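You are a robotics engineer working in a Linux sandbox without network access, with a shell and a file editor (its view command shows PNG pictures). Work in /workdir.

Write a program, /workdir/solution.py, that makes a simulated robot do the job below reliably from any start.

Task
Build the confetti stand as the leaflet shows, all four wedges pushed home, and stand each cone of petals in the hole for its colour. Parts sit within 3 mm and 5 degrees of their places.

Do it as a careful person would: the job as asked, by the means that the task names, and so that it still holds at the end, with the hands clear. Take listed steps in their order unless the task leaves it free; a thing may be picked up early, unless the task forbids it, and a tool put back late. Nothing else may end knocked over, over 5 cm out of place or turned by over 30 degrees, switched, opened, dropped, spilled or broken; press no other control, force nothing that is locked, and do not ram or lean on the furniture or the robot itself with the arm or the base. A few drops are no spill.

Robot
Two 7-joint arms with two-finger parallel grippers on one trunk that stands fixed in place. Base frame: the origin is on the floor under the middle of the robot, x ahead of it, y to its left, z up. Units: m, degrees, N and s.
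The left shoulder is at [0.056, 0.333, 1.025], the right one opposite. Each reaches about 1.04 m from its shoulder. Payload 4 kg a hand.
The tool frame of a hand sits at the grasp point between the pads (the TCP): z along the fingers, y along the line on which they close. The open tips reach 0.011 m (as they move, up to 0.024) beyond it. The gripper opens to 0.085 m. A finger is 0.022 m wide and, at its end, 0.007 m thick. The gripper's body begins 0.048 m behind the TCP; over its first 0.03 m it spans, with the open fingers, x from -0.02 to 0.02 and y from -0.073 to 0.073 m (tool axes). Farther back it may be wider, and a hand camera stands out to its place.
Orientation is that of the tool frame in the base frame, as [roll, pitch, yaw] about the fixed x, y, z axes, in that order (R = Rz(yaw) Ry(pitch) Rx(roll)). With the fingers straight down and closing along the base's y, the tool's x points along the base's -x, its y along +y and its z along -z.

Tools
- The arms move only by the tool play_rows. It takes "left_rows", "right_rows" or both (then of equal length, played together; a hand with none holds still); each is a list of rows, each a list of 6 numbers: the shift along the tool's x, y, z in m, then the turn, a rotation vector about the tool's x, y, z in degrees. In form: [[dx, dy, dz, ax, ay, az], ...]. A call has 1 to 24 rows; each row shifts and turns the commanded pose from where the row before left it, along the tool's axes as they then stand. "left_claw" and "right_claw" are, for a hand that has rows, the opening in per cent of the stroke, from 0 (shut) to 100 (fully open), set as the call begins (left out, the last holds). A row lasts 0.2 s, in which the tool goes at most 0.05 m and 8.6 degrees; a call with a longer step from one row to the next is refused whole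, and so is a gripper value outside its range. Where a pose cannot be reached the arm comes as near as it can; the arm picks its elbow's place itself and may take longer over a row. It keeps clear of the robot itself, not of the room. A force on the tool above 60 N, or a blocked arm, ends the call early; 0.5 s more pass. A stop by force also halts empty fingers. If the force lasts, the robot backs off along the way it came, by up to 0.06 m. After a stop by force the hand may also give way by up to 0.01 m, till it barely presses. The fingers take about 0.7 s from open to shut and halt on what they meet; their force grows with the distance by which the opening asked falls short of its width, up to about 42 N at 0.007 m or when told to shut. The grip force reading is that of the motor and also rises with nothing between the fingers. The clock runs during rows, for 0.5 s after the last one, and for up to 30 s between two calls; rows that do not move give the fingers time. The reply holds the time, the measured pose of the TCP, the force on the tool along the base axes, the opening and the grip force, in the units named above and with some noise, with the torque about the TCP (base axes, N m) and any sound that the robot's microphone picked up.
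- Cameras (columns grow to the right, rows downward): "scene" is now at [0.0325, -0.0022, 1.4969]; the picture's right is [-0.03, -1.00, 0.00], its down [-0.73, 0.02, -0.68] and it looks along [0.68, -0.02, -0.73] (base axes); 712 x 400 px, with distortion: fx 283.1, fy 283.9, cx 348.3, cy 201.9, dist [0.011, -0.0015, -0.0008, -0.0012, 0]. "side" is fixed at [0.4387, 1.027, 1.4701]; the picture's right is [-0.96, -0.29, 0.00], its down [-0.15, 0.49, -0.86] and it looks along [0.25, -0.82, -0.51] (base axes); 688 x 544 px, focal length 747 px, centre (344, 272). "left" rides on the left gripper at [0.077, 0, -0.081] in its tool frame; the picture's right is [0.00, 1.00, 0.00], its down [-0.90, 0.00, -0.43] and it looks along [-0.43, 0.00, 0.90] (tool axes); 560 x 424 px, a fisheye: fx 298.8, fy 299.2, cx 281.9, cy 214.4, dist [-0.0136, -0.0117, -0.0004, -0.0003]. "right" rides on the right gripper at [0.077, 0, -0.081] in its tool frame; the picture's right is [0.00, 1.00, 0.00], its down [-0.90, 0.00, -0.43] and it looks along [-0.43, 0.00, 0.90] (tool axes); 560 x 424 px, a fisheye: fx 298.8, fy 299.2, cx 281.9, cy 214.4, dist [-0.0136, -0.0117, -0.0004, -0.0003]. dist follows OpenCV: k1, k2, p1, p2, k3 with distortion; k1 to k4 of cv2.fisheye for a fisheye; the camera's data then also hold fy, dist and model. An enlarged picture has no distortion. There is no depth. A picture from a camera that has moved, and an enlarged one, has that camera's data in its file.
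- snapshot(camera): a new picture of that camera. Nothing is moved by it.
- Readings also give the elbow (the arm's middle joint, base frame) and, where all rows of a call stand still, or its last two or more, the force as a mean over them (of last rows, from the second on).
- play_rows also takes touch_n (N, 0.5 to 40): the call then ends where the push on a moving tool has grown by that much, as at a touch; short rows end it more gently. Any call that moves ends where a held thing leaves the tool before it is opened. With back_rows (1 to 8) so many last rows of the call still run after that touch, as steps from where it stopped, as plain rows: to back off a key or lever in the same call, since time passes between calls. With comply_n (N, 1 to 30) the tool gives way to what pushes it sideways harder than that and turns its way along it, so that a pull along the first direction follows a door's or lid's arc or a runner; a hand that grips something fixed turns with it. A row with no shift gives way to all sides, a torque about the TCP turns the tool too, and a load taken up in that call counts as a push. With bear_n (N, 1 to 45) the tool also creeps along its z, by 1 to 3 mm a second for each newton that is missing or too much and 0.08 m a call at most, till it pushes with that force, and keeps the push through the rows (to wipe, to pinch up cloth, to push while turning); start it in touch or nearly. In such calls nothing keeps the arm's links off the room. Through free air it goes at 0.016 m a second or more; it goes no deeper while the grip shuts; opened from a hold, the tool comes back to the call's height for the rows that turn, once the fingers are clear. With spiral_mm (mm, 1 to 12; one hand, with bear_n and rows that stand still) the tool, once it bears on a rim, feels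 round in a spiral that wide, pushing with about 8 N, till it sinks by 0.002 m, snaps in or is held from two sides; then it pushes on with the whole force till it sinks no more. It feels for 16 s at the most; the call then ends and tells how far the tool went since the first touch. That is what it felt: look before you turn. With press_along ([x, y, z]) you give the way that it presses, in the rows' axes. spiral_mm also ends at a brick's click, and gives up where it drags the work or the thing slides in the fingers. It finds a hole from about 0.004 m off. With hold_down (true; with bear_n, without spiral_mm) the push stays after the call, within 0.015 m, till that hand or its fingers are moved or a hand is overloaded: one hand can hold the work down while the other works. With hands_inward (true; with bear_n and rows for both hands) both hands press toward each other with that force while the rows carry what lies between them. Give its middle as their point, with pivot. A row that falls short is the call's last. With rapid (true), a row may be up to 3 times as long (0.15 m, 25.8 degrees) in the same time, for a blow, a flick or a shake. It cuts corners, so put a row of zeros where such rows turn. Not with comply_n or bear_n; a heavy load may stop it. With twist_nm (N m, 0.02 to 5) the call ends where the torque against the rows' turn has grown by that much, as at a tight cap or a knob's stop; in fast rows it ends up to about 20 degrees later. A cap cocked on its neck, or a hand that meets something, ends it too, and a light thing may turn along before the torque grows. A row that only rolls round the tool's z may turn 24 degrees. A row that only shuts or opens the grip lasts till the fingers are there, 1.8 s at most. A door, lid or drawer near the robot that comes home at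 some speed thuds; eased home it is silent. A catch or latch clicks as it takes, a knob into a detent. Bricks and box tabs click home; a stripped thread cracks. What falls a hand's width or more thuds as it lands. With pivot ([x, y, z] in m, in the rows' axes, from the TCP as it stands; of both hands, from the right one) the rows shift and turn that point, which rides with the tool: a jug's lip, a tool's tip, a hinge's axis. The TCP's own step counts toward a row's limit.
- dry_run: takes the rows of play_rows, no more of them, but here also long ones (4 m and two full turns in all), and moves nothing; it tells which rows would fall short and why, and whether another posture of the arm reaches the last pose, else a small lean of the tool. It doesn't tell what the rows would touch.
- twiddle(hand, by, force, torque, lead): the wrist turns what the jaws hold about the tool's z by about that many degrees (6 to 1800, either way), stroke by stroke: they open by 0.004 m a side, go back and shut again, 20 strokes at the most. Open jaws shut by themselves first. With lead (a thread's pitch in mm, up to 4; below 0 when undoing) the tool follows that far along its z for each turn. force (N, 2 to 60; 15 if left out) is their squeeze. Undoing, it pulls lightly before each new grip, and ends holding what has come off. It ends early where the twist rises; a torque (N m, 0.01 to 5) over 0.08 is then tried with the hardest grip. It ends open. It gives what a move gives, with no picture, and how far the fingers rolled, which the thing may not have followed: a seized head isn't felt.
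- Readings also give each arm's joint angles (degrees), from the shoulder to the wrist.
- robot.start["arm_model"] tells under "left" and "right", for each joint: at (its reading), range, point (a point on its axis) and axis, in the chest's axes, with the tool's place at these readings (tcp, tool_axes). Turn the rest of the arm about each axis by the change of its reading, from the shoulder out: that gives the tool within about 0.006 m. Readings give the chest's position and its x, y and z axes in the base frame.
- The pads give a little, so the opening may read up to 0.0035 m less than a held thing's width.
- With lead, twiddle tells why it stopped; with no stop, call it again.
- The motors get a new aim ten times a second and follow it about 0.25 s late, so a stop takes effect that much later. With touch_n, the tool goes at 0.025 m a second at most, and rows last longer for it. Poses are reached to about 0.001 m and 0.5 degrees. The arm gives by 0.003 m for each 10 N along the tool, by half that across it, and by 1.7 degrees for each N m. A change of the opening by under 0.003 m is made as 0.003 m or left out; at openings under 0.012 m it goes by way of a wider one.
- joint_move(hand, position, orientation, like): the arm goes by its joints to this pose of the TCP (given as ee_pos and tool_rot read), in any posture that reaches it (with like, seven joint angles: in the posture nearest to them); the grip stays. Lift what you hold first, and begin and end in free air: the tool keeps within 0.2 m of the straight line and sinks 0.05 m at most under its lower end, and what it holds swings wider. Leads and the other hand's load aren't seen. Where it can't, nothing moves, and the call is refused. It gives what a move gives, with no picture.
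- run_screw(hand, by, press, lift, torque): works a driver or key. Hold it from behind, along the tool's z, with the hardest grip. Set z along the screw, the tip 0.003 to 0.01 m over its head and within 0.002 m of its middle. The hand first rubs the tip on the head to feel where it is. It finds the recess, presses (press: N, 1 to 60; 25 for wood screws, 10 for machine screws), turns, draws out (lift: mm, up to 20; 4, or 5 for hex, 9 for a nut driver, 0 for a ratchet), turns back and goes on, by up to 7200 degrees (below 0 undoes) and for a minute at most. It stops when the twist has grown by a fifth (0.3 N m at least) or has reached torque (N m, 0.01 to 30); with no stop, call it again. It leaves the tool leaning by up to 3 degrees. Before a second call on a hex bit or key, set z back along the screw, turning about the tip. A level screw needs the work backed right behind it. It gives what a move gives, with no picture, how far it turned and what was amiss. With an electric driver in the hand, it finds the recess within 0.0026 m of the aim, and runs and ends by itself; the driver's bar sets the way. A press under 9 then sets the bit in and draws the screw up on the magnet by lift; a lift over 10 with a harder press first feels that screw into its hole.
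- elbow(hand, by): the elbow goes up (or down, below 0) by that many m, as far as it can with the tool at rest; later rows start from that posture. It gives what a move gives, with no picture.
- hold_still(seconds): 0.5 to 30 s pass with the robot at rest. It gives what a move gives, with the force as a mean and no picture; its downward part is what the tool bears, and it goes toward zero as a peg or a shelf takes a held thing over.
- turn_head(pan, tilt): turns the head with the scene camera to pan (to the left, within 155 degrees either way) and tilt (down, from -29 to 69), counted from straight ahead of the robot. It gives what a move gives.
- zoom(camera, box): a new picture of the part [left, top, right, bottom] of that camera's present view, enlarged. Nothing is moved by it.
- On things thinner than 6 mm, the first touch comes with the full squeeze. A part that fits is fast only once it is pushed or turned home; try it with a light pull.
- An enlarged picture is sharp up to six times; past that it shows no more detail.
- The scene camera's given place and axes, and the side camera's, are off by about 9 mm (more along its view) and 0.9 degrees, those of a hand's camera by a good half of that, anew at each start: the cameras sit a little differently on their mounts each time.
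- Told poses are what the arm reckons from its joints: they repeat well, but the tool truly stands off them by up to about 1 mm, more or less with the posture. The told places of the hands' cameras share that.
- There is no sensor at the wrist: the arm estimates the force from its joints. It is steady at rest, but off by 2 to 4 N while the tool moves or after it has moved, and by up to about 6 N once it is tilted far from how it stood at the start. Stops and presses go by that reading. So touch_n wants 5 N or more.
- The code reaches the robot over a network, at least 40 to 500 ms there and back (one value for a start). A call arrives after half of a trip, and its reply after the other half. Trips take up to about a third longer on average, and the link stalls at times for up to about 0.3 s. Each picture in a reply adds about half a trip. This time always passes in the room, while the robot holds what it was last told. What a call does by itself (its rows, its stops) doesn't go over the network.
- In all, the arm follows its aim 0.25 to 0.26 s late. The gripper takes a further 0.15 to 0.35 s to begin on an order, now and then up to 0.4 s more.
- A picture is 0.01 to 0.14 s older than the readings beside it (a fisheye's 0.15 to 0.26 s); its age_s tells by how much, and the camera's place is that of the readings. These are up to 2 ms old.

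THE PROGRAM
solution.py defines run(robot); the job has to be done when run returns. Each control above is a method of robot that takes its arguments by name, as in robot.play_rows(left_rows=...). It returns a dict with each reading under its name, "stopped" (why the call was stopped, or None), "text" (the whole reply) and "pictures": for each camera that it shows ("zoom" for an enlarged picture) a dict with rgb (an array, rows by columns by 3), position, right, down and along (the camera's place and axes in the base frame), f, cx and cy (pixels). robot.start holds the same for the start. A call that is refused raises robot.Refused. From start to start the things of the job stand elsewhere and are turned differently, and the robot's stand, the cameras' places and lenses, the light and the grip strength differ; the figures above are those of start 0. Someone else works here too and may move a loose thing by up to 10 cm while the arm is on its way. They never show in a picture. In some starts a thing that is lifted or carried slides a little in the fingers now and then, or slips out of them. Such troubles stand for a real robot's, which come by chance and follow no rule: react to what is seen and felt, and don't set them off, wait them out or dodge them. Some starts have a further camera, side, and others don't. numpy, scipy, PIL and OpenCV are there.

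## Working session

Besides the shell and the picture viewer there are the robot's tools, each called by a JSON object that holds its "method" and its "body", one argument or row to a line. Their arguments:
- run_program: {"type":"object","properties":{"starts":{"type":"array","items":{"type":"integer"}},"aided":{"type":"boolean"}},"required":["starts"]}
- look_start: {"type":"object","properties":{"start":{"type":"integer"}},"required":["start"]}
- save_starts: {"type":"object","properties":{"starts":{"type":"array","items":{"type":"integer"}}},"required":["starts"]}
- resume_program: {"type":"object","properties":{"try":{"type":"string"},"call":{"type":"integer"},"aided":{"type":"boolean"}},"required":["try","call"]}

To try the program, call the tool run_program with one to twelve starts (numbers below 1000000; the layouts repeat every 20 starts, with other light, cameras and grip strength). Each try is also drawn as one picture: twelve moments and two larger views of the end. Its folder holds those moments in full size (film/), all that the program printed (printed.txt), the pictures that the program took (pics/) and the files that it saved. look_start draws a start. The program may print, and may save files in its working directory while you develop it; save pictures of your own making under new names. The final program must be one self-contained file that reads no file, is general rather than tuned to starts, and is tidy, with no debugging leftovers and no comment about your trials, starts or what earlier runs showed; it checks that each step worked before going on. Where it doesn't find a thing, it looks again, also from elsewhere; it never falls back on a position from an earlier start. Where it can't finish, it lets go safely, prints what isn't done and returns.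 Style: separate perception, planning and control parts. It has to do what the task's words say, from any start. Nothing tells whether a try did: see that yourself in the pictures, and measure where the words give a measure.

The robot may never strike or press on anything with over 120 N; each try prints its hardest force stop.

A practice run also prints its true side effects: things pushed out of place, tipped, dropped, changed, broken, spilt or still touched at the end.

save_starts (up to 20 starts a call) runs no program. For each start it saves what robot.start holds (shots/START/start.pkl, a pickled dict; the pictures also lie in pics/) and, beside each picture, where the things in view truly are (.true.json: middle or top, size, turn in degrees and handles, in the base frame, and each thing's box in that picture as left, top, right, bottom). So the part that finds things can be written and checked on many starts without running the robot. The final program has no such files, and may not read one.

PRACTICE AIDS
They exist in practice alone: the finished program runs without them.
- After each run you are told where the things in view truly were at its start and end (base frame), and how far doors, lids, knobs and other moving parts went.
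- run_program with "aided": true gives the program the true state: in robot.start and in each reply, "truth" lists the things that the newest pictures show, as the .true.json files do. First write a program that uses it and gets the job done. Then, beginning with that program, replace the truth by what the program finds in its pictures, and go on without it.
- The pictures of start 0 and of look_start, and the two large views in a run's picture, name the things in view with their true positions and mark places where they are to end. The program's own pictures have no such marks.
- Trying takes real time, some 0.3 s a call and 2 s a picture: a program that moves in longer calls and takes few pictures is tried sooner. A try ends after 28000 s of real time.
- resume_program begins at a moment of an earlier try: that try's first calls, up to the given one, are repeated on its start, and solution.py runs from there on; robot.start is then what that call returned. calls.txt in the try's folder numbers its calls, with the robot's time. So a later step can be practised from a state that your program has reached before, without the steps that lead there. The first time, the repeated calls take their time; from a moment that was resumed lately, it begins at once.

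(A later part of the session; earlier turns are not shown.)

{"method": "run_program", "body": {
  "starts": [16,17,18,19,20,21,22,23,24,25,26,28]
}}

```text
start 16: the program ran to its end; ended at 1205 s after 524 calls; force stops 0; side effects: stand cone on the floor; stand cone is still touched; picture: runs/024_start16/film.png
truly, at the start (base frame, m): stand base middle [0.796, -0.031, 0.751], turned -90.0 degrees; stand side middle [0.732, -0.249, 0.845], turned -86.0 degrees; stand side middle [0.737, -0.309, 0.845], turned -86.0 degrees; front rail middle [0.763, -0.414, 0.761], turned 0.0 degrees; sign board middle [0.763, -0.464, 0.772], turned 0.0 degrees; cone shelf middle [0.543, 0.016, 0.758], turned -86.0 degrees; locking wedge middle [0.559, -0.253, 0.747], turned 111.0 degrees; locking wedge middle [0.554, -0.33, 0.747], turned -70.0 degrees; cone shelf middle [0.629, 0.023, 0.758], turned -86.0 degrees; locking wedge middle [0.606, -0.213, 0.747], turned 97.0 degrees; locking wedge middle [0.605, -0.312, 0.747], turned -95.0 degrees; confetti cone middle [0.651, 0.398, 0.802], turned -88.0 degrees; confetti cone middle [0.725, 0.329, 0.802], turned -38.0 degrees; confetti cone middle [0.579, 0.396, 0.802], turned 12.0 degrees; confetti cone middle [0.656, 0.255, 0.802], turned 62.0 degrees; confetti cone middle [0.797, 0.331, 0.802], turned 112.0 degrees
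truly, at the end (base frame, m): stand base middle [0.796, -0.031, 0.751], turned -90.0 degrees; stand side middle [0.795, 0.104, 0.848], turned -90.0 degrees; stand side middle [0.793, -0.166, 0.847], turned -90.0 degrees; front rail middle [0.716, -0.031, 0.787], turned 90.0 degrees; sign board middle [0.872, -0.031, 0.947], turned 90.0 degrees; cone shelf middle [0.825, -0.031, 0.892], turned -90.0 degrees; locking wedge middle [0.825, 0.106, 0.904], turned 91.0 degrees; locking wedge middle [0.824, -0.168, 0.904], turned -91.0 degrees; cone shelf middle [0.76, -0.031, 0.853], turned -90.0 degrees; locking wedge middle [0.761, 0.106, 0.865], turned 90.0 degrees; locking wedge middle [0.76, -0.167, 0.864], turned -90.0 degrees; confetti cone middle [0.83, -0.076, 0.866], turned -96.0 degrees; confetti cone middle [0.725, 0.328, 0.802], turned -38.0 degrees; confetti cone middle [-0.009, 0.852, 0.011], turned 60.0 degrees; confetti cone middle [0.655, 0.254, 0.802], turned 62.0 degrees; confetti cone middle [0.797, 0.331, 0.802], turned 112.0 degrees
cone 1 from the right on the upper shelf: the cone slipped out of the fingers
cone 2 from the right on the upper shelf: the cone slipped out of the fingers
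cone 2 from the right on the upper shelf: the fingers did not close on the cone
cone 2 from the right on the upper shelf: the left arm did not get there: it fell short
cone 2 from the right on the upper shelf: no free way for the left arm
cone 2 from the right on the upper shelf: no free way for the left arm
cone 2 from the right on the upper shelf: no free way for the left arm
cone 2 from the right on the upper shelf: no free way for the left arm
leaving: no free way for the left arm
leaving: no free way for the left arm
Not done: cone 2 from the right on the upper shelf, cone 3 from the right on the upper shelf, cone 4 from the right on the upper shelf, cone 5 from the right on the upper shelf, cone 1 from the right on the lower shelf, cone 2 from the right on the lower shelf, cone 3 from the right on the lower shelf, cone 4 from the right on the lower shelf, cone 5 from the right on the lower shelf
== end t=1204 calls=524 real=2428 left: 9

start 17: the program ran to its end; ended at 1441 s after 728 calls; force stops 0; side effects: stand cone broken; picture: runs/024_start17/film.png
truly, at the start (base frame, m): stand base middle [0.776, -0.009, 0.751], turned -91.0 degrees; stand side middle [0.732, -0.234, 0.845], turned -100.0 degrees; stand side middle [0.721, -0.293, 0.845], turned -100.0 degrees; front rail middle [0.664, -0.403, 0.761], turned 3.0 degrees; sign board middle [0.667, -0.453, 0.772], turned 3.0 degrees; cone shelf middle [0.524, 0.003, 0.758], turned -91.0 degrees; locking wedge middle [0.512, -0.248, 0.747], turned 103.0 degrees; locking wedge middle [0.558, -0.28, 0.747], turned -123.0 degrees; cone shelf middle [0.61, 0.002, 0.758], turned -91.0 degrees; locking wedge middle [0.603, -0.205, 0.747], turned 90.0 degrees; locking wedge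 middle [0.602, -0.326, 0.747], turned -90.0 degrees; confetti cone middle [0.626, 0.398, 0.802], turned -72.0 degrees; confetti cone middle [0.717, 0.352, 0.802], turned -22.0 degrees; confetti cone middle [0.558, 0.376, 0.802], turned 28.0 degrees; confetti cone middle [0.671, 0.262, 0.802], turned 78.0 degrees; confetti cone middle [0.786, 0.375, 0.802], turned 128.0 degrees
truly, at the end (base frame, m): stand base middle [0.792, 0.072, 0.751], turned -90.0 degrees; stand side middle [0.791, 0.207, 0.848], turned -90.0 degrees; stand side middle [0.79, -0.063, 0.847], turned -90.0 degrees; front rail middle [0.712, 0.072, 0.787], turned 90.0 degrees; sign board middle [0.868, 0.072, 0.947], turned 90.0 degrees; cone shelf middle [0.822, 0.071, 0.893], turned -90.0 degrees; locking wedge middle [0.822, 0.208, 0.905], turned 90.0 degrees; locking wedge middle [0.756, -0.065, 0.864], turned -90.0 degrees; cone shelf middle [0.757, 0.072, 0.853], turned -90.0 degrees; locking wedge middle [0.757, 0.208, 0.865], turned 90.0 degrees; locking wedge middle [0.821, -0.065, 0.904], turned -91.0 degrees; confetti cone middle [0.823, 0.117, 0.866], turned -76.0 degrees; confetti cone middle [0.717, 0.354, 0.802], turned -21.0 degrees; confetti cone middle [0.822, -0.025, 0.865], turned 13.0 degrees; confetti cone middle [0.671, 0.262, 0.802], turned 79.0 degrees; confetti cone middle [0.786, 0.376, 0.802], turned 129.0 degrees
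the right side: the stand is not where it was
the sign: the sign slipped out of the fingers
cone 1 from the right on the upper shelf: the cone slipped out of the fingers
cone 2 from the right on the lower shelf: the cone slipped out of the fingers
cone 2 from the right on the lower shelf: the cone slipped out of the fingers
cone 2 from the right on the lower shelf: the cone slipped out of the fingers
cone 2 from the right on the lower shelf: the cone slipped out of the fingers
cone 2 from the right on the lower shelf: the cone slipped out of the fingers
cone 2 from the right on the lower shelf: the cone slipped out of the fingers
cone 2 from the right on the lower shelf: the cone slipped out of the fingers
Not done: cone 2 from the right on the lower shelf, cone 3 from the right on the lower shelf, cone 4 from the right on the lower shelf, cone 5 from the right on the lower shelf
== end t=1441 calls=728 real=2694 left: 4

start 18: the program ran to its end; ended at 1115 s after 603 calls; force stops 0; side effects: none; picture: runs/024_start18/film.png
truly, at the start (base frame, m): stand base middle [0.805, -0.015, 0.751], turned -92.0 degrees; stand side middle [0.783, -0.239, 0.845], turned -84.0 degrees; stand side middle [0.789, -0.299, 0.845], turned -84.0 degrees; front rail middle [0.727, -0.366, 0.761], turned 1.0 degrees; sign board middle [0.727, -0.416, 0.772], turned 1.0 degrees; cone shelf middle [0.539, -0.026, 0.758], turned -84.0 degrees; locking wedge middle [0.539, -0.244, 0.747], turned 126.0 degrees; locking wedge middle [0.529, -0.322, 0.747], turned -93.0 degrees; cone shelf middle [0.625, -0.017, 0.758], turned -84.0 degrees; locking wedge middle [0.653, -0.228, 0.747], turned 104.0 degrees; locking wedge middle [0.597, -0.3, 0.747],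 turned -87.0 degrees; confetti cone middle [0.644, 0.405, 0.802], turned -94.0 degrees; confetti cone middle [0.711, 0.328, 0.802], turned -44.0 degrees; confetti cone middle [0.572, 0.409, 0.802], turned 6.0 degrees; confetti cone middle [0.635, 0.261, 0.802], turned 56.0 degrees; confetti cone middle [0.783, 0.324, 0.802], turned 106.0 degrees
truly, at the end (base frame, m): stand base middle [0.805, -0.015, 0.751], turned -92.0 degrees; stand side middle [0.807, 0.12, 0.847], turned -92.0 degrees; stand side middle [0.798, -0.15, 0.848], turned -92.0 degrees; front rail middle [0.725, -0.012, 0.787], turned 88.0 degrees; sign board middle [0.88, -0.017, 0.947], turned 88.0 degrees; cone shelf middle [0.833, -0.016, 0.892], turned -92.0 degrees; locking wedge middle [0.838, 0.121, 0.904], turned 89.0 degrees; locking wedge middle [0.764, -0.151, 0.864], turned -92.0 degrees; cone shelf middle [0.769, -0.014, 0.852], turned -92.0 degrees; locking wedge middle [0.774, 0.123, 0.864], turned 88.0 degrees; locking wedge middle [0.829, -0.152, 0.904], turned -92.0 degrees; confetti cone middle [0.644, 0.405, 0.802], turned -94.0 degrees; confetti cone middle [0.711, 0.328, 0.802], turned -43.0 degrees; confetti cone middle [0.575, 0.411, 0.802], turned 4.0 degrees; confetti cone middle [0.635, 0.261, 0.802], turned 56.0 degrees; confetti cone middle [0.783, 0.324, 0.802], turned 107.0 degrees
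cone 1 from the right on the upper shelf: the cone slipped out of the fingers
cone 1 from the right on the upper shelf: the cone slipped out of the fingers
cone 1 from the right on the upper shelf: the cone slipped out of the fingers
cone 1 from the right on the upper shelf: the cone slipped out of the fingers
cone 1 from the right on the upper shelf: the cone slipped out of the fingers
cone 1 from the right on the upper shelf: the cone slipped out of the fingers
cone 1 from the right on the upper shelf: the cone slipped out of the fingers
Not done: cone 1 from the right on the upper shelf, cone 2 from the right on the upper shelf, cone 3 from the right on the upper shelf, cone 4 from the right on the upper shelf, cone 5 from the right on the upper shelf, cone 1 from the right on the lower shelf, cone 2 from the right on the lower shelf, cone 3 from the right on the lower shelf, cone 4 from the right on the lower shelf, cone 5 from the right on the lower shelf
== end t=1115 calls=603 real=2059 left: 10

start 19: the program ran to its end; ended at 1297 s after 686 calls; force stops 0; side effects: stand cone broken; picture: runs/024_start19/film.png
truly, at the start (base frame, m): stand base middle [0.791, -0.026, 0.751], turned -84.0 degrees; stand side middle [0.743, -0.242, 0.845], turned -90.0 degrees; stand side middle [0.743, -0.302, 0.845], turned -90.0 degrees; front rail middle [0.779, -0.423, 0.761], turned -18.0 degrees; sign board middle [0.764, -0.471, 0.772], turned -18.0 degrees; cone shelf middle [0.539, -0.031, 0.758], turned -89.0 degrees; locking wedge middle [0.547, -0.25, 0.747], turned 62.0 degrees; locking wedge middle [0.54, -0.318, 0.747], turned -101.0 degrees; cone shelf middle [0.625, -0.03, 0.758], turned -89.0 degrees; locking wedge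 middle [0.609, -0.235, 0.747], turned 100.0 degrees; locking wedge middle [0.59, -0.327, 0.747], turned -78.0 degrees; confetti cone middle [0.687, 0.418, 0.802], turned -100.0 degrees; confetti cone middle [0.745, 0.335, 0.802], turned -50.0 degrees; confetti cone middle [0.616, 0.431, 0.802], turned 0.0 degrees; confetti cone middle [0.662, 0.277, 0.802], turned 50.0 degrees; confetti cone middle [0.816, 0.322, 0.802], turned 100.0 degrees
truly, at the end (base frame, m): stand base middle [0.791, -0.026, 0.751], turned -84.0 degrees; stand side middle [0.774, 0.108, 0.847], turned -84.0 degrees; stand side middle [0.803, -0.161, 0.847], turned -84.0 degrees; front rail middle [0.711, -0.035, 0.787], turned 96.0 degrees; sign board middle [0.866, -0.018, 0.947], turned 96.0 degrees; cone shelf middle [0.82, -0.023, 0.892], turned -84.0 degrees; locking wedge middle [0.741, 0.105, 0.864], turned 96.0 degrees; locking wedge middle [0.77, -0.166, 0.864], turned -84.0 degrees; cone shelf middle [0.755, -0.03, 0.852], turned -84.0 degrees; locking wedge middle [0.805, 0.113, 0.904], turned 97.0 degrees; locking wedge middle [0.834, -0.159, 0.904], turned -84.0 degrees; confetti cone middle [0.816, 0.023, 0.866], turned -100.0 degrees; confetti cone middle [0.746, 0.335, 0.802], turned -49.0 degrees; confetti cone middle [0.831, -0.118, 0.865], turned 0.0 degrees; confetti cone middle [0.761, -0.078, 0.825], turned 51.0 degrees; confetti cone middle [0.816, 0.322, 0.802], turned 100.0 degrees
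cone 4 from the right on the lower shelf: the cone slipped out of the fingers
cone 4 from the right on the lower shelf: the cone slipped out of the fingers
cone 4 from the right on the lower shelf: the cone slipped out of the fingers
cone 4 from the right on the lower shelf: the cone slipped out of the fingers
cone 4 from the right on the lower shelf: the cone slipped out of the fingers
cone 4 from the right on the lower shelf: the cone slipped out of the fingers
cone 4 from the right on the lower shelf: the cone slipped out of the fingers
Not done: cone 4 from the right on the lower shelf, cone 5 from the right on the lower shelf
== end t=1297 calls=686 real=2496 left: 2

start 20: the program ran to its end; ended at 2232 s after 897 calls; force stops 0; side effects: stand cone on the floor; picture: runs/024_start20/film.png
truly, at the start (base frame, m): stand base middle [0.778, -0.018, 0.751], turned -90.0 degrees; stand side middle [0.74, -0.25, 0.845], turned -94.0 degrees; stand side middle [0.735, -0.309, 0.845], turned -94.0 degrees; front rail middle [0.702, -0.416, 0.761], turned -9.0 degrees; sign board middle [0.694, -0.466, 0.772], turned -9.0 degrees; cone shelf middle [0.532, -0.019, 0.758], turned -94.0 degrees; locking wedge middle [0.536, -0.241, 0.747], turned 102.0 degrees; locking wedge middle [0.52, -0.298, 0.747], turned -76.0 degrees; cone shelf middle [0.618, -0.025, 0.758], turned -94.0 degrees; locking wedge middle [0.58, -0.251, 0.747], turned 92.0 degrees; locking wedge middle [0.564, -0.299, 0.747], turned -114.0 degrees; confetti cone middle [0.63, 0.387, 0.802], turned -77.0 degrees; confetti cone middle [0.717, 0.334, 0.802], turned -27.0 degrees; confetti cone middle [0.56, 0.37, 0.802], turned 23.0 degrees; confetti cone middle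 [0.663, 0.247, 0.802], turned 73.0 degrees; confetti cone middle [0.787, 0.35, 0.802], turned 123.0 degrees
truly, at the end (base frame, m): stand base middle [0.778, -0.018, 0.751], turned -90.0 degrees; stand side middle [0.775, 0.117, 0.847], turned -90.0 degrees; stand side middle [0.776, -0.153, 0.847], turned -90.0 degrees; front rail middle [0.697, -0.018, 0.787], turned 90.0 degrees; sign board middle [0.853, -0.018, 0.947], turned 90.0 degrees; cone shelf middle [0.806, -0.018, 0.892], turned -90.0 degrees; locking wedge middle [0.806, 0.118, 0.904], turned 91.0 degrees; locking wedge middle [0.742, -0.155, 0.864], turned -90.0 degrees; cone shelf middle [0.742, -0.018, 0.852], turned -90.0 degrees; locking wedge middle [0.741, 0.118, 0.864], turned 90.0 degrees; locking wedge middle [0.807, -0.155, 0.904], turned -90.0 degrees; confetti cone middle [0.807, -0.066, 0.865], turned -75.0 degrees; confetti cone middle [0.716, 0.334, 0.802], turned -26.0 degrees; confetti cone middle [0.671, 0.078, 0.751], turned -28.0 degrees; confetti cone middle [0.742, -0.066, 0.825], turned 76.0 degrees; confetti cone middle [0.743, -0.114, 0.825], turned 126.0 degrees
cone 1 from the right on the upper shelf: the cone slipped out of the fingers
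cone 1 from the right on the upper shelf: the cone slipped out of the fingers
cone 1 from the right on the upper shelf: the fingers did not close on the cone
cone 1 from the right on the upper shelf: the cone slipped out of the fingers
cone 1 from the right on the upper shelf: the cone slipped out of the fingers
cone 1 from the right on the upper shelf: the cone slipped out of the fingers
cone 2 from the right on the upper shelf: the cone slipped out of the fingers
cone 4 from the right on the upper shelf: the fingers did not close on the cone
cone 4 from the right on the upper shelf: the cone slipped out of the fingers
cone 4 from the right on the upper shelf: the cone slipped out of the fingers
cone 2 from the right on the lower shelf: the cone slipped out of the fingers
cone 3 from the right on the lower shelf: the part is not to be seen
cone 3 from the right on the lower shelf: the part is not to be seen
cone 3 from the right on the lower shelf: the part is not to be seen
cone 3 from the right on the lower shelf: the part is not to be seen
cone 3 from the right on the lower shelf: the part is not to be seen
cone 3 from the right on the lower shelf: the part is not to be seen
cone 3 from the right on the lower shelf: the part is not to be seen
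Not done: cone 3 from the right on the lower shelf, cone 4 from the right on the lower shelf, cone 5 from the right on the lower shelf
== end t=2232 calls=897 real=3824 left: 3

start 21: the program ran to its end; ended at 1336 s after 686 calls; force stops 0; side effects: stand cone broken; picture: runs/024_start21/film.png
truly, at the start (base frame, m): stand base middle [0.793, -0.015, 0.751], turned -85.0 degrees; stand side middle [0.77, -0.248, 0.845], turned -87.0 degrees; stand side middle [0.774, -0.308, 0.845], turned -87.0 degrees; front rail middle [0.712, -0.418, 0.761], turned -2.0 degrees; sign board middle [0.71, -0.468, 0.772], turned -2.0 degrees; cone shelf middle [0.54, -0.034, 0.758], turned -92.0 degrees; locking wedge middle [0.639, -0.295, 0.747], turned 91.0 degrees; locking wedge middle [0.596, -0.363, 0.747], turned -86.0 degrees; cone shelf middle [0.626, -0.037, 0.758], turned -92.0 degrees; locking wedge middle [0.544, -0.258, 0.747], turned 108.0 degrees; locking wedge middle [0.634, -0.351, 0.747], turned -104.0 degrees; confetti cone middle [0.618, 0.388, 0.802], turned -58.0 degrees; confetti cone middle [0.717, 0.364, 0.802], turned -8.0 degrees; confetti cone middle [0.557, 0.35, 0.802], turned 42.0 degrees; confetti cone middle [0.693, 0.265, 0.802], turned 92.0 degrees; confetti cone middle [0.778, 0.402, 0.802], turned 142.0 degrees
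truly, at the end (base frame, m): stand base middle [0.793, -0.015, 0.751], turned -85.0 degrees; stand side middle [0.779, 0.119, 0.847], turned -85.0 degrees; stand side middle [0.803, -0.15, 0.847], turned -85.0 degrees; front rail middle [0.713, -0.022, 0.787], turned 95.0 degrees; sign board middle [0.868, -0.008, 0.947], turned 95.0 degrees; cone shelf middle [0.822, -0.012, 0.892], turned -85.0 degrees; locking wedge middle [0.746, 0.118, 0.864], turned 95.0 degrees; locking wedge middle [0.769, -0.155, 0.864], turned -85.0 degrees; cone shelf middle [0.757, -0.018, 0.852], turned -85.0 degrees; locking wedge middle [0.81, 0.125, 0.904], turned 96.0 degrees; locking wedge middle [0.834, -0.149, 0.904], turned -85.0 degrees; confetti cone middle [0.82, 0.034, 0.866], turned -54.0 degrees; confetti cone middle [0.718, 0.364, 0.802], turned -8.0 degrees; confetti cone middle [0.831, -0.108, 0.865], turned 44.0 degrees; confetti cone middle [0.693, 0.264, 0.802], turned 92.0 degrees; confetti cone middle [0.779, 0.402, 0.802], turned 142.0 degrees
cone 2 from the right on the lower shelf: the cone slipped out of the fingers
cone 2 from the right on the lower shelf: the cone slipped out of the fingers
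cone 2 from the right on the lower shelf: the cone slipped out of the fingers
cone 2 from the right on the lower shelf: the cone slipped out of the fingers
cone 2 from the right on the lower shelf: the cone slipped out of the fingers
cone 2 from the right on the lower shelf: the cone slipped out of the fingers
cone 2 from the right on the lower shelf: the cone slipped out of the fingers
Not done: cone 2 from the right on the lower shelf, cone 3 from the right on the lower shelf, cone 4 from the right on the lower shelf, cone 5 from the right on the lower shelf
== end t=1336 calls=686 real=2520 left: 4

start 22: the program ran to its end; ended at 1727 s after 854 calls; force stops 0; side effects: none; picture: runs/024_start22/film.png
truly, at the start (base frame, m): stand base middle [0.781, -0.011, 0.751], turned -88.0 degrees; stand side middle [0.769, -0.25, 0.845], turned -85.0 degrees; stand side middle [0.775, -0.309, 0.845], turned -85.0 degrees; front rail middle [0.672, -0.404, 0.761], turned -8.0 degrees; sign board middle [0.665, -0.454, 0.772], turned -8.0 degrees; cone shelf middle [0.542, -0.047, 0.758], turned -89.0 degrees; locking wedge middle [0.512, -0.255, 0.747], turned 105.0 degrees; locking wedge middle [0.549, -0.333, 0.747], turned -109.0 degrees; cone shelf middle [0.628, -0.046, 0.758], turned -89.0 degrees; locking wedge middle [0.643, -0.303, 0.747], turned 86.0 degrees; locking wedge middle [0.589, -0.27, 0.747], turned -120.0 degrees; confetti cone middle [0.61, 0.387, 0.802], turned -67.0 degrees; confetti cone middle [0.704, 0.348, 0.802], turned -17.0 degrees; confetti cone middle [0.543, 0.359, 0.802], turned 33.0 degrees; confetti cone middle [0.665, 0.254, 0.802], turned 83.0 degrees; confetti cone middle [0.77, 0.376, 0.802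], turned 133.0 degrees
truly, at the end (base frame, m): stand base middle [0.781, -0.011, 0.751], turned -88.0 degrees; stand side middle [0.774, 0.124, 0.847], turned -88.0 degrees; stand side middle [0.783, -0.146, 0.847], turned -88.0 degrees; front rail middle [0.701, -0.014, 0.787], turned 92.0 degrees; sign board middle [0.856, -0.008, 0.947], turned 92.0 degrees; cone shelf middle [0.81, -0.01, 0.892], turned -88.0 degrees; locking wedge middle [0.805, 0.127, 0.904], turned 93.0 degrees; locking wedge middle [0.749, -0.149, 0.864], turned -88.0 degrees; cone shelf middle [0.745, -0.012, 0.852], turned -88.0 degrees; locking wedge middle [0.74, 0.124, 0.864], turned 92.0 degrees; locking wedge middle [0.814, -0.147, 0.904], turned -89.0 degrees; confetti cone middle [0.809, 0.037, 0.865], turned -74.0 degrees; confetti cone middle [0.746, -0.059, 0.825], turned -21.0 degrees; confetti cone middle [0.814, -0.106, 0.865], turned 42.0 degrees; confetti cone middle [0.811, -0.01, 0.865], turned 77.0 degrees; confetti cone middle [0.77, 0.376, 0.802], turned 134.0 degrees
the lower shelf: the shelf slipped out of the fingers
the lower right wedge: the wedge is not where it was
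cone 1 from the right on the upper shelf: the cone slipped out of the fingers
cone 2 from the right on the upper shelf: the fingers did not close on the cone
cone 3 from the right on the upper shelf: the cone slipped out of the fingers
cone 3 from the right on the lower shelf: the fingers did not close on the cone
cone 3 from the right on the lower shelf: the cone slipped out of the fingers
cone 3 from the right on the lower shelf: the cone slipped out of the fingers
cone 3 from the right on the lower shelf: the cone slipped out of the fingers
cone 3 from the right on the lower shelf: the cone slipped out of the fingers
cone 3 from the right on the lower shelf: the cone slipped out of the fingers
cone 3 from the right on the lower shelf: the cone slipped out of the fingers
Not done: cone 3 from the right on the lower shelf, cone 4 from the right on the lower shelf, cone 5 from the right on the lower shelf
== end t=1727 calls=854 real=3114 left: 3

start 23: the program ran to its end; ended at 1617 s after 642 calls; force stops 0; side effects: none; picture: runs/024_start23/film.png
truly, at the start (base frame, m): stand base middle [0.783, -0.019, 0.751], turned -87.0 degrees; stand side middle [0.721, -0.242, 0.845], turned -84.0 degrees; stand side middle [0.727, -0.301, 0.845], turned -84.0 degrees; front rail middle [0.703, -0.404, 0.761], turned -12.0 degrees; sign board middle [0.693, -0.453, 0.772], turned -12.0 degrees; cone shelf middle [0.528, 0.001, 0.758], turned -88.0 degrees; locking wedge middle [0.516, -0.245, 0.747], turned 88.0 degrees; locking wedge middle [0.527, -0.3, 0.747], turned -96.0 degrees; cone shelf middle [0.614, 0.003, 0.758], turned -88.0 degrees; locking wedge middle [0.574, -0.252, 0.747], turned 82.0 degrees; locking wedge middle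 [0.564, -0.31, 0.747], turned -92.0 degrees; confetti cone middle [0.681, 0.438, 0.802], turned -119.0 degrees; confetti cone middle [0.708, 0.34, 0.802], turned -69.0 degrees; confetti cone middle [0.618, 0.473, 0.802], turned -19.0 degrees; confetti cone middle [0.61, 0.312, 0.802], turned 31.0 degrees; confetti cone middle [0.771, 0.305, 0.802], turned 81.0 degrees
truly, at the end (base frame, m): stand base middle [0.783, -0.019, 0.751], turned -87.0 degrees; stand side middle [0.775, 0.116, 0.847], turned -87.0 degrees; stand side middle [0.788, -0.154, 0.847], turned -87.0 degrees; front rail middle [0.704, -0.023, 0.787], turned 93.0 degrees; sign board middle [0.859, -0.015, 0.947], turned 93.0 degrees; cone shelf middle [0.813, -0.018, 0.892], turned -87.0 degrees; locking wedge middle [0.741, 0.116, 0.864], turned 93.0 degrees; locking wedge middle [0.755, -0.157, 0.864], turned -87.0 degrees; cone shelf middle [0.747, -0.021, 0.852], turned -87.0 degrees; locking wedge middle [0.806, 0.12, 0.904], turned 94.0 degrees; locking wedge middle [0.819, -0.155, 0.904], turned -87.0 degrees; confetti cone middle [0.811, 0.029, 0.866], turned -118.0 degrees; confetti cone middle [0.709, 0.34, 0.802], turned -69.0 degrees; confetti cone middle [0.631, 0.487, 0.847], turned -26.0 degrees; confetti cone middle [0.751, -0.068, 0.825], turned 32.0 degrees; confetti cone middle [0.772, 0.305, 0.802], turned 81.0 degrees
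the upper right wedge: the fingers did not close on the wedge
cone 1 from the right on the upper shelf: the cone slipped out of the fingers
cone 3 from the right on the lower shelf: the part is not to be seen
cone 3 from the right on the lower shelf: the part is not to be seen
cone 3 from the right on the lower shelf: the part is not to be seen
cone 3 from the right on the lower shelf: the part is not to be seen
cone 3 from the right on the lower shelf: the part is not to be seen
cone 3 from the right on the lower shelf: the part is not to be seen
cone 3 from the right on the lower shelf: the part is not to be seen
Not done: cone 3 from the right on the lower shelf, cone 4 from the right on the lower shelf, cone 5 from the right on the lower shelf
== end t=1617 calls=642 real=2887 left: 3

start 24: the program ran to its end; ended at 1731 s after 758 calls; force stops 0; side effects: none; picture: runs/024_start24/film.png
truly, at the start (base frame, m): stand base middle [0.801, -0.021, 0.751], turned -86.0 degrees; stand side middle [0.765, -0.249, 0.845], turned -89.0 degrees; stand side middle [0.765, -0.309, 0.845], turned -89.0 degrees; front rail middle [0.731, -0.411, 0.761], turned 2.0 degrees; sign board middle [0.733, -0.461, 0.772], turned 2.0 degrees; cone shelf middle [0.545, -0.019, 0.758], turned -87.0 degrees; locking wedge middle [0.52, -0.246, 0.747], turned 84.0 degrees; locking wedge middle [0.521, -0.342, 0.747], turned -78.0 degrees; cone shelf middle [0.631, -0.015, 0.758], turned -87.0 degrees; locking wedge middle [0.582, -0.232, 0.747], turned 80.0 degrees; locking wedge middle [0.614, -0.314, 0.747], turned -84.0 degrees; confetti cone middle [0.615, 0.41, 0.802], turned -70.0 degrees; confetti cone middle [0.708, 0.367, 0.802], turned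 -20.0 degrees; confetti cone middle [0.548, 0.385, 0.802], turned 30.0 degrees; confetti cone middle [0.665, 0.275, 0.802], turned 80.0 degrees; confetti cone middle [0.775, 0.392, 0.802], turned 130.0 degrees
truly, at the end (base frame, m): stand base middle [0.801, -0.021, 0.751], turned -86.0 degrees; stand side middle [0.789, 0.114, 0.847], turned -86.0 degrees; stand side middle [0.808, -0.155, 0.847], turned -86.0 degrees; front rail middle [0.72, -0.027, 0.787], turned 94.0 degrees; sign board middle [0.876, -0.015, 0.947], turned 94.0 degrees; cone shelf middle [0.829, -0.019, 0.892], turned -86.0 degrees; locking wedge middle [0.819, 0.118, 0.904], turned 95.0 degrees; locking wedge middle [0.774, -0.16, 0.864], turned -86.0 degrees; cone shelf middle [0.765, -0.023, 0.852], turned -86.0 degrees; locking wedge middle [0.755, 0.113, 0.864], turned 94.0 degrees; locking wedge middle [0.838, -0.155, 0.904], turned -87.0 degrees; confetti cone middle [0.616, 0.41, 0.802], turned -70.0 degrees; confetti cone middle [0.708, 0.367, 0.802], turned -19.0 degrees; confetti cone middle [0.675, 0.087, 0.751], turned -3.0 degrees; confetti cone middle [0.665, 0.275, 0.802], turned 80.0 degrees; confetti cone middle [0.776, 0.392, 0.802], turned 131.0 degrees
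cone 1 from the right on the upper shelf: the cone slipped out of the fingers
cone 1 from the right on the upper shelf: the cone slipped out of the fingers
cone 1 from the right on the upper shelf: the fingers did not close on the cone
cone 1 from the right on the upper shelf: the cone slipped out of the fingers
cone 1 from the right on the upper shelf: the cone slipped out of the fingers
cone 3 from the right on the upper shelf: the cone slipped out of the fingers
cone 3 from the right on the upper shelf: the cone slipped out of the fingers
cone 3 from the right on the upper shelf: the cone slipped out of the fingers
cone 3 from the right on the upper shelf: the cone slipped out of the fingers
cone 3 from the right on the upper shelf: the cone slipped out of the fingers
cone 3 from the right on the upper shelf: the cone slipped out of the fingers
cone 3 from the right on the upper shelf: the cone slipped out of the fingers
Not done: cone 3 from the right on the upper shelf, cone 4 from the right on the upper shelf, cone 5 from the right on the upper shelf, cone 1 from the right on the lower shelf, cone 2 from the right on the lower shelf, cone 3 from the right on the lower shelf, cone 4 from the right on the lower shelf, cone 5 from the right on the lower shelf
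== end t=1730 calls=758 real=3069 left: 8

start 25: the program ran to its end; ended at 1631 s after 727 calls; force stops 0; side effects: none; picture: runs/024_start25/film.png
truly, at the start (base frame, m): stand base middle [0.806, -0.002, 0.751], turned -90.0 degrees; stand side middle [0.74, -0.24, 0.845], turned -93.0 degrees; stand side middle [0.737, -0.3, 0.845], turned -93.0 degrees; front rail middle [0.726, -0.417, 0.761], turned 7.0 degrees; sign board middle [0.731, -0.466, 0.772], turned 7.0 degrees; cone shelf middle [0.519, -0.022, 0.758], turned -90.0 degrees; locking wedge middle [0.556, -0.237, 0.747], turned 111.0 degrees; locking wedge middle [0.535, -0.336, 0.747], turned -110.0 degrees; cone shelf middle [0.605, -0.022, 0.758], turned -90.0 degrees; locking wedge middle [0.611, -0.247, 0.747], turned 85.0 degrees; locking wedge middle [0.588, -0.332, 0.747], turned -73.0 degrees; confetti cone middle [0.648, 0.405, 0.802], turned -89.0 degrees; confetti cone middle [0.721, 0.335, 0.802], turned -39.0 degrees; confetti cone middle [0.576, 0.404, 0.802], turned 11.0 degrees; confetti cone middle [0.651, 0.261, 0.802], turned 61.0 degrees; confetti cone middle [0.793, 0.336, 0.802], turned 111.0 degrees
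truly, at the end (base frame, m): stand base middle [0.806, -0.002, 0.751], turned -90.0 degrees; stand side middle [0.804, 0.133, 0.847], turned -90.0 degrees; stand side middle [0.803, -0.137, 0.847], turned -90.0 degrees; front rail middle [0.725, -0.002, 0.787], turned 90.0 degrees; sign board middle [0.881, -0.002, 0.947], turned 90.0 degrees; cone shelf middle [0.834, -0.002, 0.892], turned -90.0 degrees; locking wedge middle [0.77, 0.135, 0.864], turned 90.0 degrees; locking wedge middle [0.833, -0.139, 0.904], turned -90.0 degrees; cone shelf middle [0.77, -0.002, 0.852], turned -90.0 degrees; locking wedge middle [0.835, 0.135, 0.904], turned 91.0 degrees; locking wedge middle [0.769, -0.139, 0.864], turned -90.0 degrees; confetti cone middle [0.835, 0.046, 0.865], turned -90.0 degrees; confetti cone middle [0.77, 0.046, 0.825], turned -39.0 degrees; confetti cone middle [0.835, -0.098, 0.864], turned 7.0 degrees; confetti cone middle [0.771, -0.05, 0.825], turned 59.0 degrees; confetti cone middle [0.77, -0.098, 0.825], turned 113.0 degrees
cone 1 from the right on the lower shelf: the cone slipped out of the fingers
cone 2 from the right on the lower shelf: the fingers did not close on the cone
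cone 2 from the right on the lower shelf: the cone slipped out of the fingers
cone 5 from the right on the lower shelf: the part is not to be seen
cone 5 from the right on the lower shelf: the part is not to be seen
cone 5 from the right on the lower shelf: the part is not to be seen
cone 5 from the right on the lower shelf: the part is not to be seen
cone 5 from the right on the lower shelf: the part is not to be seen
cone 5 from the right on the lower shelf: the part is not to be seen
cone 5 from the right on the lower shelf: the part is not to be seen
Not done: cone 5 from the right on the lower shelf
== end t=1631 calls=727 real=3102 left: 1

start 26: the program ran to its end; ended at 1130 s after 628 calls; force stops 0; side effects: none; picture: runs/024_start26/film.png
truly, at the start (base frame, m): stand base middle [0.78, 0.007, 0.751], turned -92.0 degrees; stand side middle [0.731, -0.237, 0.845], turned -86.0 degrees; stand side middle [0.735, -0.296, 0.845], turned -86.0 degrees; front rail middle [0.766, -0.399, 0.761], turned 0.0 degrees; sign board middle [0.766, -0.449, 0.772], turned 0.0 degrees; cone shelf middle [0.528, 0.019, 0.758], turned -89.0 degrees; locking wedge middle [0.541, -0.235, 0.747], turned 70.0 degrees; locking wedge middle [0.551, -0.302, 0.747], turned -116.0 degrees; cone shelf middle [0.614, 0.02, 0.758], turned -89.0 degrees; locking wedge middle [0.594, -0.214, 0.747], turned 75.0 degrees; locking wedge middle [0.597, -0.314, 0.747], turned -71.0 degrees; confetti cone middle [0.648, 0.406, 0.802], turned -88.0 degrees; confetti cone middle [0.722, 0.336, 0.802], turned -38.0 degrees; confetti cone middle [0.576, 0.403, 0.802], turned 12.0 degrees; confetti cone middle [0.653, 0.262, 0.802], turned 62.0 degrees;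 confetti cone middle [0.794, 0.338, 0.802], turned 112.0 degrees
truly, at the end (base frame, m): stand base middle [0.78, 0.007, 0.751], turned -92.0 degrees; stand side middle [0.783, 0.142, 0.847], turned -92.0 degrees; stand side middle [0.773, -0.128, 0.847], turned -92.0 degrees; front rail middle [0.7, 0.01, 0.787], turned 88.0 degrees; sign board middle [0.856, 0.004, 0.947], turned 88.0 degrees; cone shelf middle [0.809, 0.006, 0.892], turned -92.0 degrees; locking wedge middle [0.814, 0.143, 0.904], turned 89.0 degrees; locking wedge middle [0.74, -0.129, 0.864], turned -92.0 degrees; cone shelf middle [0.744, 0.008, 0.852], turned -92.0 degrees; locking wedge middle [0.749, 0.145, 0.864], turned 88.0 degrees; locking wedge middle [0.804, -0.131, 0.904], turned -92.0 degrees; confetti cone middle [0.811, 0.054, 0.865], turned -92.0 degrees; confetti cone middle [0.747, 0.056, 0.825], turned -41.0 degrees; confetti cone middle [0.807, -0.089, 0.865], turned 7.0 degrees; confetti cone middle [0.743, -0.039, 0.825], turned 58.0 degrees; confetti cone middle [0.749, 0.104, 0.825], turned 109.0 degrees
the lower right wedge: the wedge is not where it was
The stand is built and filled.
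== end t=1130 calls=628 real=2074 left: 0

start 28: the program ran to its end; ended at 1502 s after 754 calls; force stops 0; side effects: none; picture: runs/024_start28/film.png
truly, at the start (base frame, m): stand base middle [0.796, -0.017, 0.751], turned -93.0 degrees; stand side middle [0.74, -0.245, 0.845], turned -90.0 degrees; stand side middle [0.74, -0.305, 0.845], turned -90.0 degrees; front rail middle [0.755, -0.412, 0.761], turned 6.0 degrees; sign board middle [0.76, -0.462, 0.772], turned 6.0 degrees; cone shelf middle [0.544, -0.008, 0.758], turned -91.0 degrees; locking wedge middle [0.548, -0.217, 0.747], turned 93.0 degrees; locking wedge middle [0.56, -0.348, 0.747], turned -121.0 degrees; cone shelf middle [0.63, -0.01, 0.758], turned -91.0 degrees; locking wedge middle [0.618, -0.22, 0.747], turned 65.0 degrees; locking wedge middle [0.548, -0.28, 0.747], turned -103.0 degrees; confetti cone middle [0.655, 0.384, 0.802], turned -98.0 degrees; confetti cone middle [0.717, 0.303, 0.802], turned -48.0 degrees; confetti cone middle [0.584, 0.394, 0.802], turned 2.0 degrees; confetti cone middle [0.635, 0.242, 0.802], turned 52.0 degrees; confetti cone middle [0.788, 0.293, 0.802], turned 102.0 degrees
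truly, at the end (base frame, m): stand base middle [0.796, -0.017, 0.751], turned -93.0 degrees; stand side middle [0.8, 0.118, 0.847], turned -93.0 degrees; stand side middle [0.788, -0.152, 0.847], turned -93.0 degrees; front rail middle [0.716, -0.013, 0.787], turned 87.0 degrees; sign board middle [0.871, -0.02, 0.947], turned 87.0 degrees; cone shelf middle [0.825, -0.018, 0.892], turned -93.0 degrees; locking wedge middle [0.766, 0.121, 0.864], turned 87.0 degrees; locking wedge middle [0.754, -0.152, 0.864], turned -93.0 degrees; cone shelf middle [0.76, -0.015, 0.852], turned -93.0 degrees; locking wedge middle [0.831, 0.119, 0.904], turned 89.0 degrees; locking wedge middle [0.819, -0.155, 0.904], turned -93.0 degrees; confetti cone middle [0.827, 0.03, 0.865], turned -93.0 degrees; confetti cone middle [0.717, 0.303, 0.802], turned -47.0 degrees; confetti cone middle [0.821, -0.114, 0.865], turned 6.0 degrees; confetti cone middle [0.637, 0.242, 0.802], turned 52.0 degrees; confetti cone middle [0.788, 0.293, 0.802], turned 102.0 degrees
the lower shelf: the shelf slipped out of the fingers
cone 2 from the right on the lower shelf: the cone slipped out of the fingers
cone 2 from the right on the lower shelf: the cone slipped out of the fingers
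cone 2 from the right on the lower shelf: the cone slipped out of the fingers
cone 2 from the right on the lower shelf: the cone slipped out of the fingers
cone 2 from the right on the lower shelf: the cone slipped out of the fingers
cone 2 from the right on the lower shelf: the cone slipped out of the fingers
cone 2 from the right on the lower shelf: the cone slipped out of the fingers
Not done: cone 2 from the right on the lower shelf, cone 3 from the right on the lower shelf, cone 4 from the right on the lower shelf, cone 5 from the right on the lower shelf
== end t=1502 calls=754 real=2725 left: 4
```

```bash
cd /workdir/dev; n=$(grep -m1 "== cone 1 from the right on the upper" ../runs/024_start18/log.txt | sed -E 's/.*call ([0-9]+).*/\1/'); ./lg 024_start18 $n $((n+45)) 200 | grep -v misplacement | head -50; echo; n=$(grep -m1 "== cone 2 from the right on the lower" ../runs/024_start21/log.txt | sed -E 's/.*call ([0-9]+).*/\1/'); ./lg 024_start21 $((n-16)) $((n+14)) 200 | grep -v misplacement | head -40
```

```text
 MEASURE #439 ['s', 'l', 'r'] base:0.98/50[-0.6 0.3 0. 0. -0. 0.1] side:0.89/388 side:0.92/506 shelf:0.70/986[-1. 0.4 0.2 0.1 0. 0.1] shelf:0.86/36 wedge:0.98/201[-0.8 0.3 -0.1 -0.1 -0. 0.1] wedge:0.7
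== cone 1 from the right on the upper shelf at call 439 t=753 real=1313
 PICK cone ('left', array([-3.9, 4.7, 5.1, 133.1, -62.1, 62.1]), array([572.6, 410.4, 856.5, 0. , 0. , -3.6])) (4s)
 #440 t=761 r n=11 p=[540.6 -459.9 1070.] F=[-0.7 0. -1.4] gap=24.1/0.1 q=[0 16 24 86 -13 66 27] 
 #441 t=765 l n=14 {'claw': 62.4} p=[634.2 247. 953.7] F=[-0.5 -2.3 -2.] gap=53.6/0.0 q=[-27 41 -14 123 62 -56 -45] 
 #442 t=768 l n=13 {'claw': 62.4} p=[570. 416.6 907.5] F=[0.3 -0.6 -0.7] gap=53.6/0.0 q=[-36 39 2 102 117 -62 -45] 
 #443 t=769 l n=3 p=[567.8 415.7 911.1] F=[0.4 -0.3 -1.3] gap=53.6/0.1 q=[-35 38 3 103 117 -62 -45] 
 MEASURE #445 ['s', 'l'] tray:0.76/380
 #446 t=772 l n=3 p=[569.1 414.5 892.3] F=[0. -1.2 -0.5] gap=53.6/0.1 q=[-35 40 2 103 116 -60 -43] 
 #447 t=774 l n=9 {'touch_n': 10} p=[568.7 414.5 862.2] F=[-1.7 -0.6 -0.5] gap=53.6/0.0 q=[-36 44 2 104 114 -58 -38] 
 #448 t=776 l n=1 {'claw': 47.2} p=[568.6 414.6 862.4] F=[-1.6 -0.7 -0.7] gap=40.3/0.2 q=[-36 44 2 104 114 -58 -38] STOP1: the held thing left the tool; the commanded pose is now the 
 #449 t=780 l n=15 p=[568. 414.5 962.1] F=[-1. -2. -0.6] gap=40.3/0.1 q=[-34 33 4 100 120 -66 -52] 
 #450 t=784 l n=15 p=[666.7 108.2 1025.4] F=[-0.6 0.5 -0.6] gap=40.3/0.2 q=[2 28 -4 94 116 -38 -86] 
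 #451 t=788 l n=15 p=[827. -106.9 1025.9] F=[-1.3 -0.9 -1.1] gap=40.3/0.0 q=[26 58 15 37 132 -47 -130] 
 MEASURE #453 ['s', 'l'] cone:0.45/347[1.8 -0.7 16.4 8. 6.1 0.1] shelf:0.69/448
cone 1 from the right on the upper shelf: the cone slipped out of the fingers
 #454 t=794 l n=16 p=[949.4 283. 1320.5] F=[0.2 -1.6 -1.8] gap=40.3/0.1 q=[-2 40 -11 53 100 5 -81] 
 #455 t=798 l n=16 p=[539.9 459.8 1071.] F=[-0.1 -0.2 -0.4] gap=40.3/0.2 q=[-50 21 -46 85 14 66 4] 
 #456 t=800 joint l n=0 p=[540.1 459.7 1070.3] F=[0.4 -0.1 -0.9] gap=40.3/0.1 q=[-17 16 2 86 -6 65 20] 
 REFIND carrier True (5s)
 REFIND base True (18s)
 REFIND rack True (6s)
 REFIND holder True (5s)
 REFIND tray True (16s)
 REFIND leaflet True (9s)
 #464 t=820 l n=8 p=[487.7 356.9 1088.6] F=[0.6 -0.3 -1.] gap=40.3/0.0 q=[-9 0 -3 104 -3 53 7] 
 FALLEN 1 cone 0.73 [571.3 409.1 857.4 -2. 2.5 0.6] ['scene', 'left'] (2s)
 SEEK cone True (10s)
 RECOVERED carrier[581.2 -21.9 740. 0. 0. 5.8] moved 3
 PICK cone ('left', array([-3.9, 4.7, 5.1, 133.1, -62.1, 62.1]), array([572.2, 409.8, 856.5, -1.3, 2.8, -9.1])) (4s)
 #469 t=828 l n=21 {'claw': 62.4} p=[573. 415.9 911.9] F=[-0.1 -1.3 -0.9] gap=53.3/0.0 q=[-45 43 -14 94 -48 60 123] 
 MEASURE #471 ['s', 'l'] cone:0.81/209[-0.1 0.1 -0. -0.1 -0. 1.8]
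 #472 t=830 l n=3 p=[570.3 414.3 889.1] F=[-1.2 -1.2 -2.2] gap=53.3/0.2 q=[-46 44 -14 97 -49 56 125] 
 #473 t=833 l n=9 {'touch_n': 10} p=[569. 413.7 859.3] F=[-0.5 -0.8 -1.9] gap=53.3/0.1 q=[-46 48 -15 98 -50 54 128] 
 #474 t=834 l n=1 {'claw': 47.2} p=[569. 413.8 859.4] F=[-0.3 -0.8 -1.9] gap=40.3/0.0 q=[-46 48 -15 98 -50 54 128] 
 #475 t=838 l n=15 p=[569.1 414. 959.3] F=[0.1 0.2 -1.3] gap=40.3/0.2 q=[-46 37 -15 94 -47 63 117] 
 #476 t=842 l n=16 p=[672.9 190.8 1042.] F=[-1. 0.1 -1.9] gap=40.3/0.0 q=[-18 31 -18 89 -50 46 89] 
 #477 t=845 l n=16 p=[828.2 -107.3 1023.6] F=[0.7 -1.6 0.1] gap=40.3/0.1 q=[22 58 0 37 -32 44 44] 
 MEASURE #479 ['s', 'l'] cone:0.43/345[1.9 -0.7 16.3 8.1 6.5 -0.] shelf:0.68/442[-0.5 0.1 0. 0. -0. 0.1]
cone 1 from the right on the upper shelf: the cone slipped out of the fingers
 #480 t=851 l n=17 p=[538.8 459.3 1070.8] F=[0.6 -1.2 -1.4] gap=40.3/0.1 q=[2 16 28 87 -15 66 28] 
 #481 t=853 joint l n=0 p=[539.9 460. 1069.7] F=[0.8 -0.3 0.] gap=40.3/0.1 q=[-16 16 2 86 -6 65 21] 
 REFIND carrier True (8s)
 REFIND base True (16s)
 REFIND rack True (8s)
 REFIND holder True (7s)
 REFIND tray True (13s)
 REFIND leaflet True (9s)

 MEASURE #517 ['s', 'l'] base:0.85/46 side:0.91/330 shelf:0.83/259 shelf:0.65/438[0.4 -0.1 -0.1 0.1 0. 0.2] wedge:0.82/395 wedge:0.99/179 sign:0.97/150 cone:0.47/219[1. 0.6 0.2 -0. -0. 0.1]
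== cone 1 from the right on the lower shelf at call 517 t=953 real=1693
 PICK cone ('left', array([-3.3, 3.9, 6.1, 140.6, -65.6, 51.2]), array([755.8, 304. , 856.4, 0. , -0. , 1.7])) (4s)
 #518 t=960 l n=11 {'claw': 62.4} p=[752.2 307.3 912.] F=[0.7 -1.2 1.6] gap=53.2/0.0 q=[-16 47 -5 75 136 -46 -91] 
 MEASURE #520 ['s', 'l'] tray:0.92/168[0.5 0.3 0. 0. -0. 0.1]
 #521 t=963 l n=3 p=[752.6 306.4 893.8] F=[0.7 -0.8 1.9] gap=53.2/0.0 q=[-16 48 -6 76 134 -44 -89] 
 #522 t=965 l n=9 {'touch_n': 10} p=[753. 305.9 863.8] F=[0.7 0.4 2.4] gap=53.2/0.0 q=[-16 51 -6 77 132 -41 -86] 
 #523 t=967 l n=1 {'claw': 47.2} p=[753. 305.9 864.] F=[0.6 0.6 2.9] gap=41.3/3.0 q=[-16 51 -6 77 132 -41 -86] 
 #524 t=970 l n=15 p=[752.5 306.3 964.8] F=[-0.1 -0.7 2.1] gap=41.3/3.1 q=[-14 43 -2 71 137 -52 -96] 
 #525 t=977 l n=24 p=[763.6 -111.9 987.4] F=[1.9 -0.9 1.9] gap=41.3/2.7 q=[36 52 19 50 144 -44 -146] 
 MEASURE #527 ['s', 'l'] cone:0.94/215[1. 1.1 -1.1 0.1 1.4 0.] shelf:0.68/479[-0.4 -0.2 0. -0.2 0. -0.1]
 #528 t=980 l n=2 p=[762.7 -111. 977.3] F=[1.5 -0.8 2.6] gap=41.3/2.5 q=[36 52 18 54 143 -40 -143] 
 #529 t=983 l n=13 p=[762.3 -111.6 888.9] F=[0.1 -0.2 2.4] gap=41.3/2.4 q=[34 56 12 60 139 -29 -135] 
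 #530 t=984 l n=1 {'claw': 55.3} p=[762.3 -111.6 889.3] F=[0.2 -0.3 2.2] gap=46.9/0.1 q=[34 56 12 61 139 -28 -135] 
 #531 t=986 l n=6 p=[761.9 -112. 939.5] F=[0.9 0. 1.9] gap=46.9/0.1 q=[36 53 17 58 140 -35 -138] 
 MEASURE #533 ['s', 'l'] base:0.99/153 side:0.90/257 rail:0.99/488 shelf:0.91/142[0.1 0.2 0.1 0. 0. -0.3] shelf:0.71/408[-0.3 -0.5 0. -0.1 -0. -0.1] wedge:0.93/303[-0.1 -0.5 -0. 0.1 -0.1 -0.5] cone:0.
== cone 2 from the right on the lower shelf at call 533 t=986 real=1749
 PICK cone ('left', array([-2.6, 4.5, 6.1, 132.4, -76.4, 48.2]), array([695.6, 267. , 856.6, 0.3, 0.1, 1.8])) (4s)
 #534 t=995 l n=16 {'claw': 62.4} p=[691. 269.8 909.9] F=[1.6 -1.7 1.8] gap=52.8/0.0 q=[-15 43 -6 84 134 -48 -81] 
 MEASURE #536 ['s', 'l'] tray:0.86/274[-0.5 0.2 0. -0. 0. -0.2]
 #537 t=997 l n=2 p=[691.2 269.6 894.8] F=[0.7 -1.2 2.4] gap=52.8/0.0 q=[-15 44 -6 84 133 -47 -79] 
 #538 t=999 l n=9 {'touch_n': 10} p=[691.7 269.2 864.5] F=[-0.2 -1.1 2.8] gap=52.8/0.1 q=[-16 47 -8 85 132 -44 -76] 
 #539 t=1002 l n=1 {'claw': 47.2} p=[691.5 269.2 865.] F=[0. -1.1 2.6] gap=41.6/0.1 q=[-16 47 -8 85 132 -44 -76] STOP1: the held thing left the tool; the commanded pose is now the heard: crack
 #540 t=1005 l n=15 p=[691.3 269.3 965.8] F=[0. -1.1 1.2] gap=41.6/0.1 q=[-14 39 -4 80 137 -54 -87] 
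 #541 t=1011 l n=22 p=[758.2 -62.5 988.4] F=[0.3 -0.7 2.] gap=41.6/0.1 q=[24 50 7 53 144 -48 -129] 
 MEASURE #543 ['s', 'l'] cone:0.47/239[-5.9 12.2 1.8 -0.1 0.3 0.1] shelf:0.73/393
cone 2 from the right on the lower shelf: the cone slipped out of the fingers
 #544 t=1017 l n=15 p=[538.9 460. 1067.2] F=[-0.4 0. 1.] gap=41.6/0.1 q=[7 16 34 87 162 -66 -149] 
 #545 t=1027 joint l n=0 p=[540.4 460.3 1070.2] F=[0.6 0.6 1.2] gap=41.6/0.0 q=[-16 16 2 86 -6 65 20] 
 REFIND carrier True (7s)
 REFIND base True (43s)
 REFIND rack True (10s)
 REFIND holder True (7s)
 REFIND tray True (10s)
 REFIND leaflet True (12s)
```

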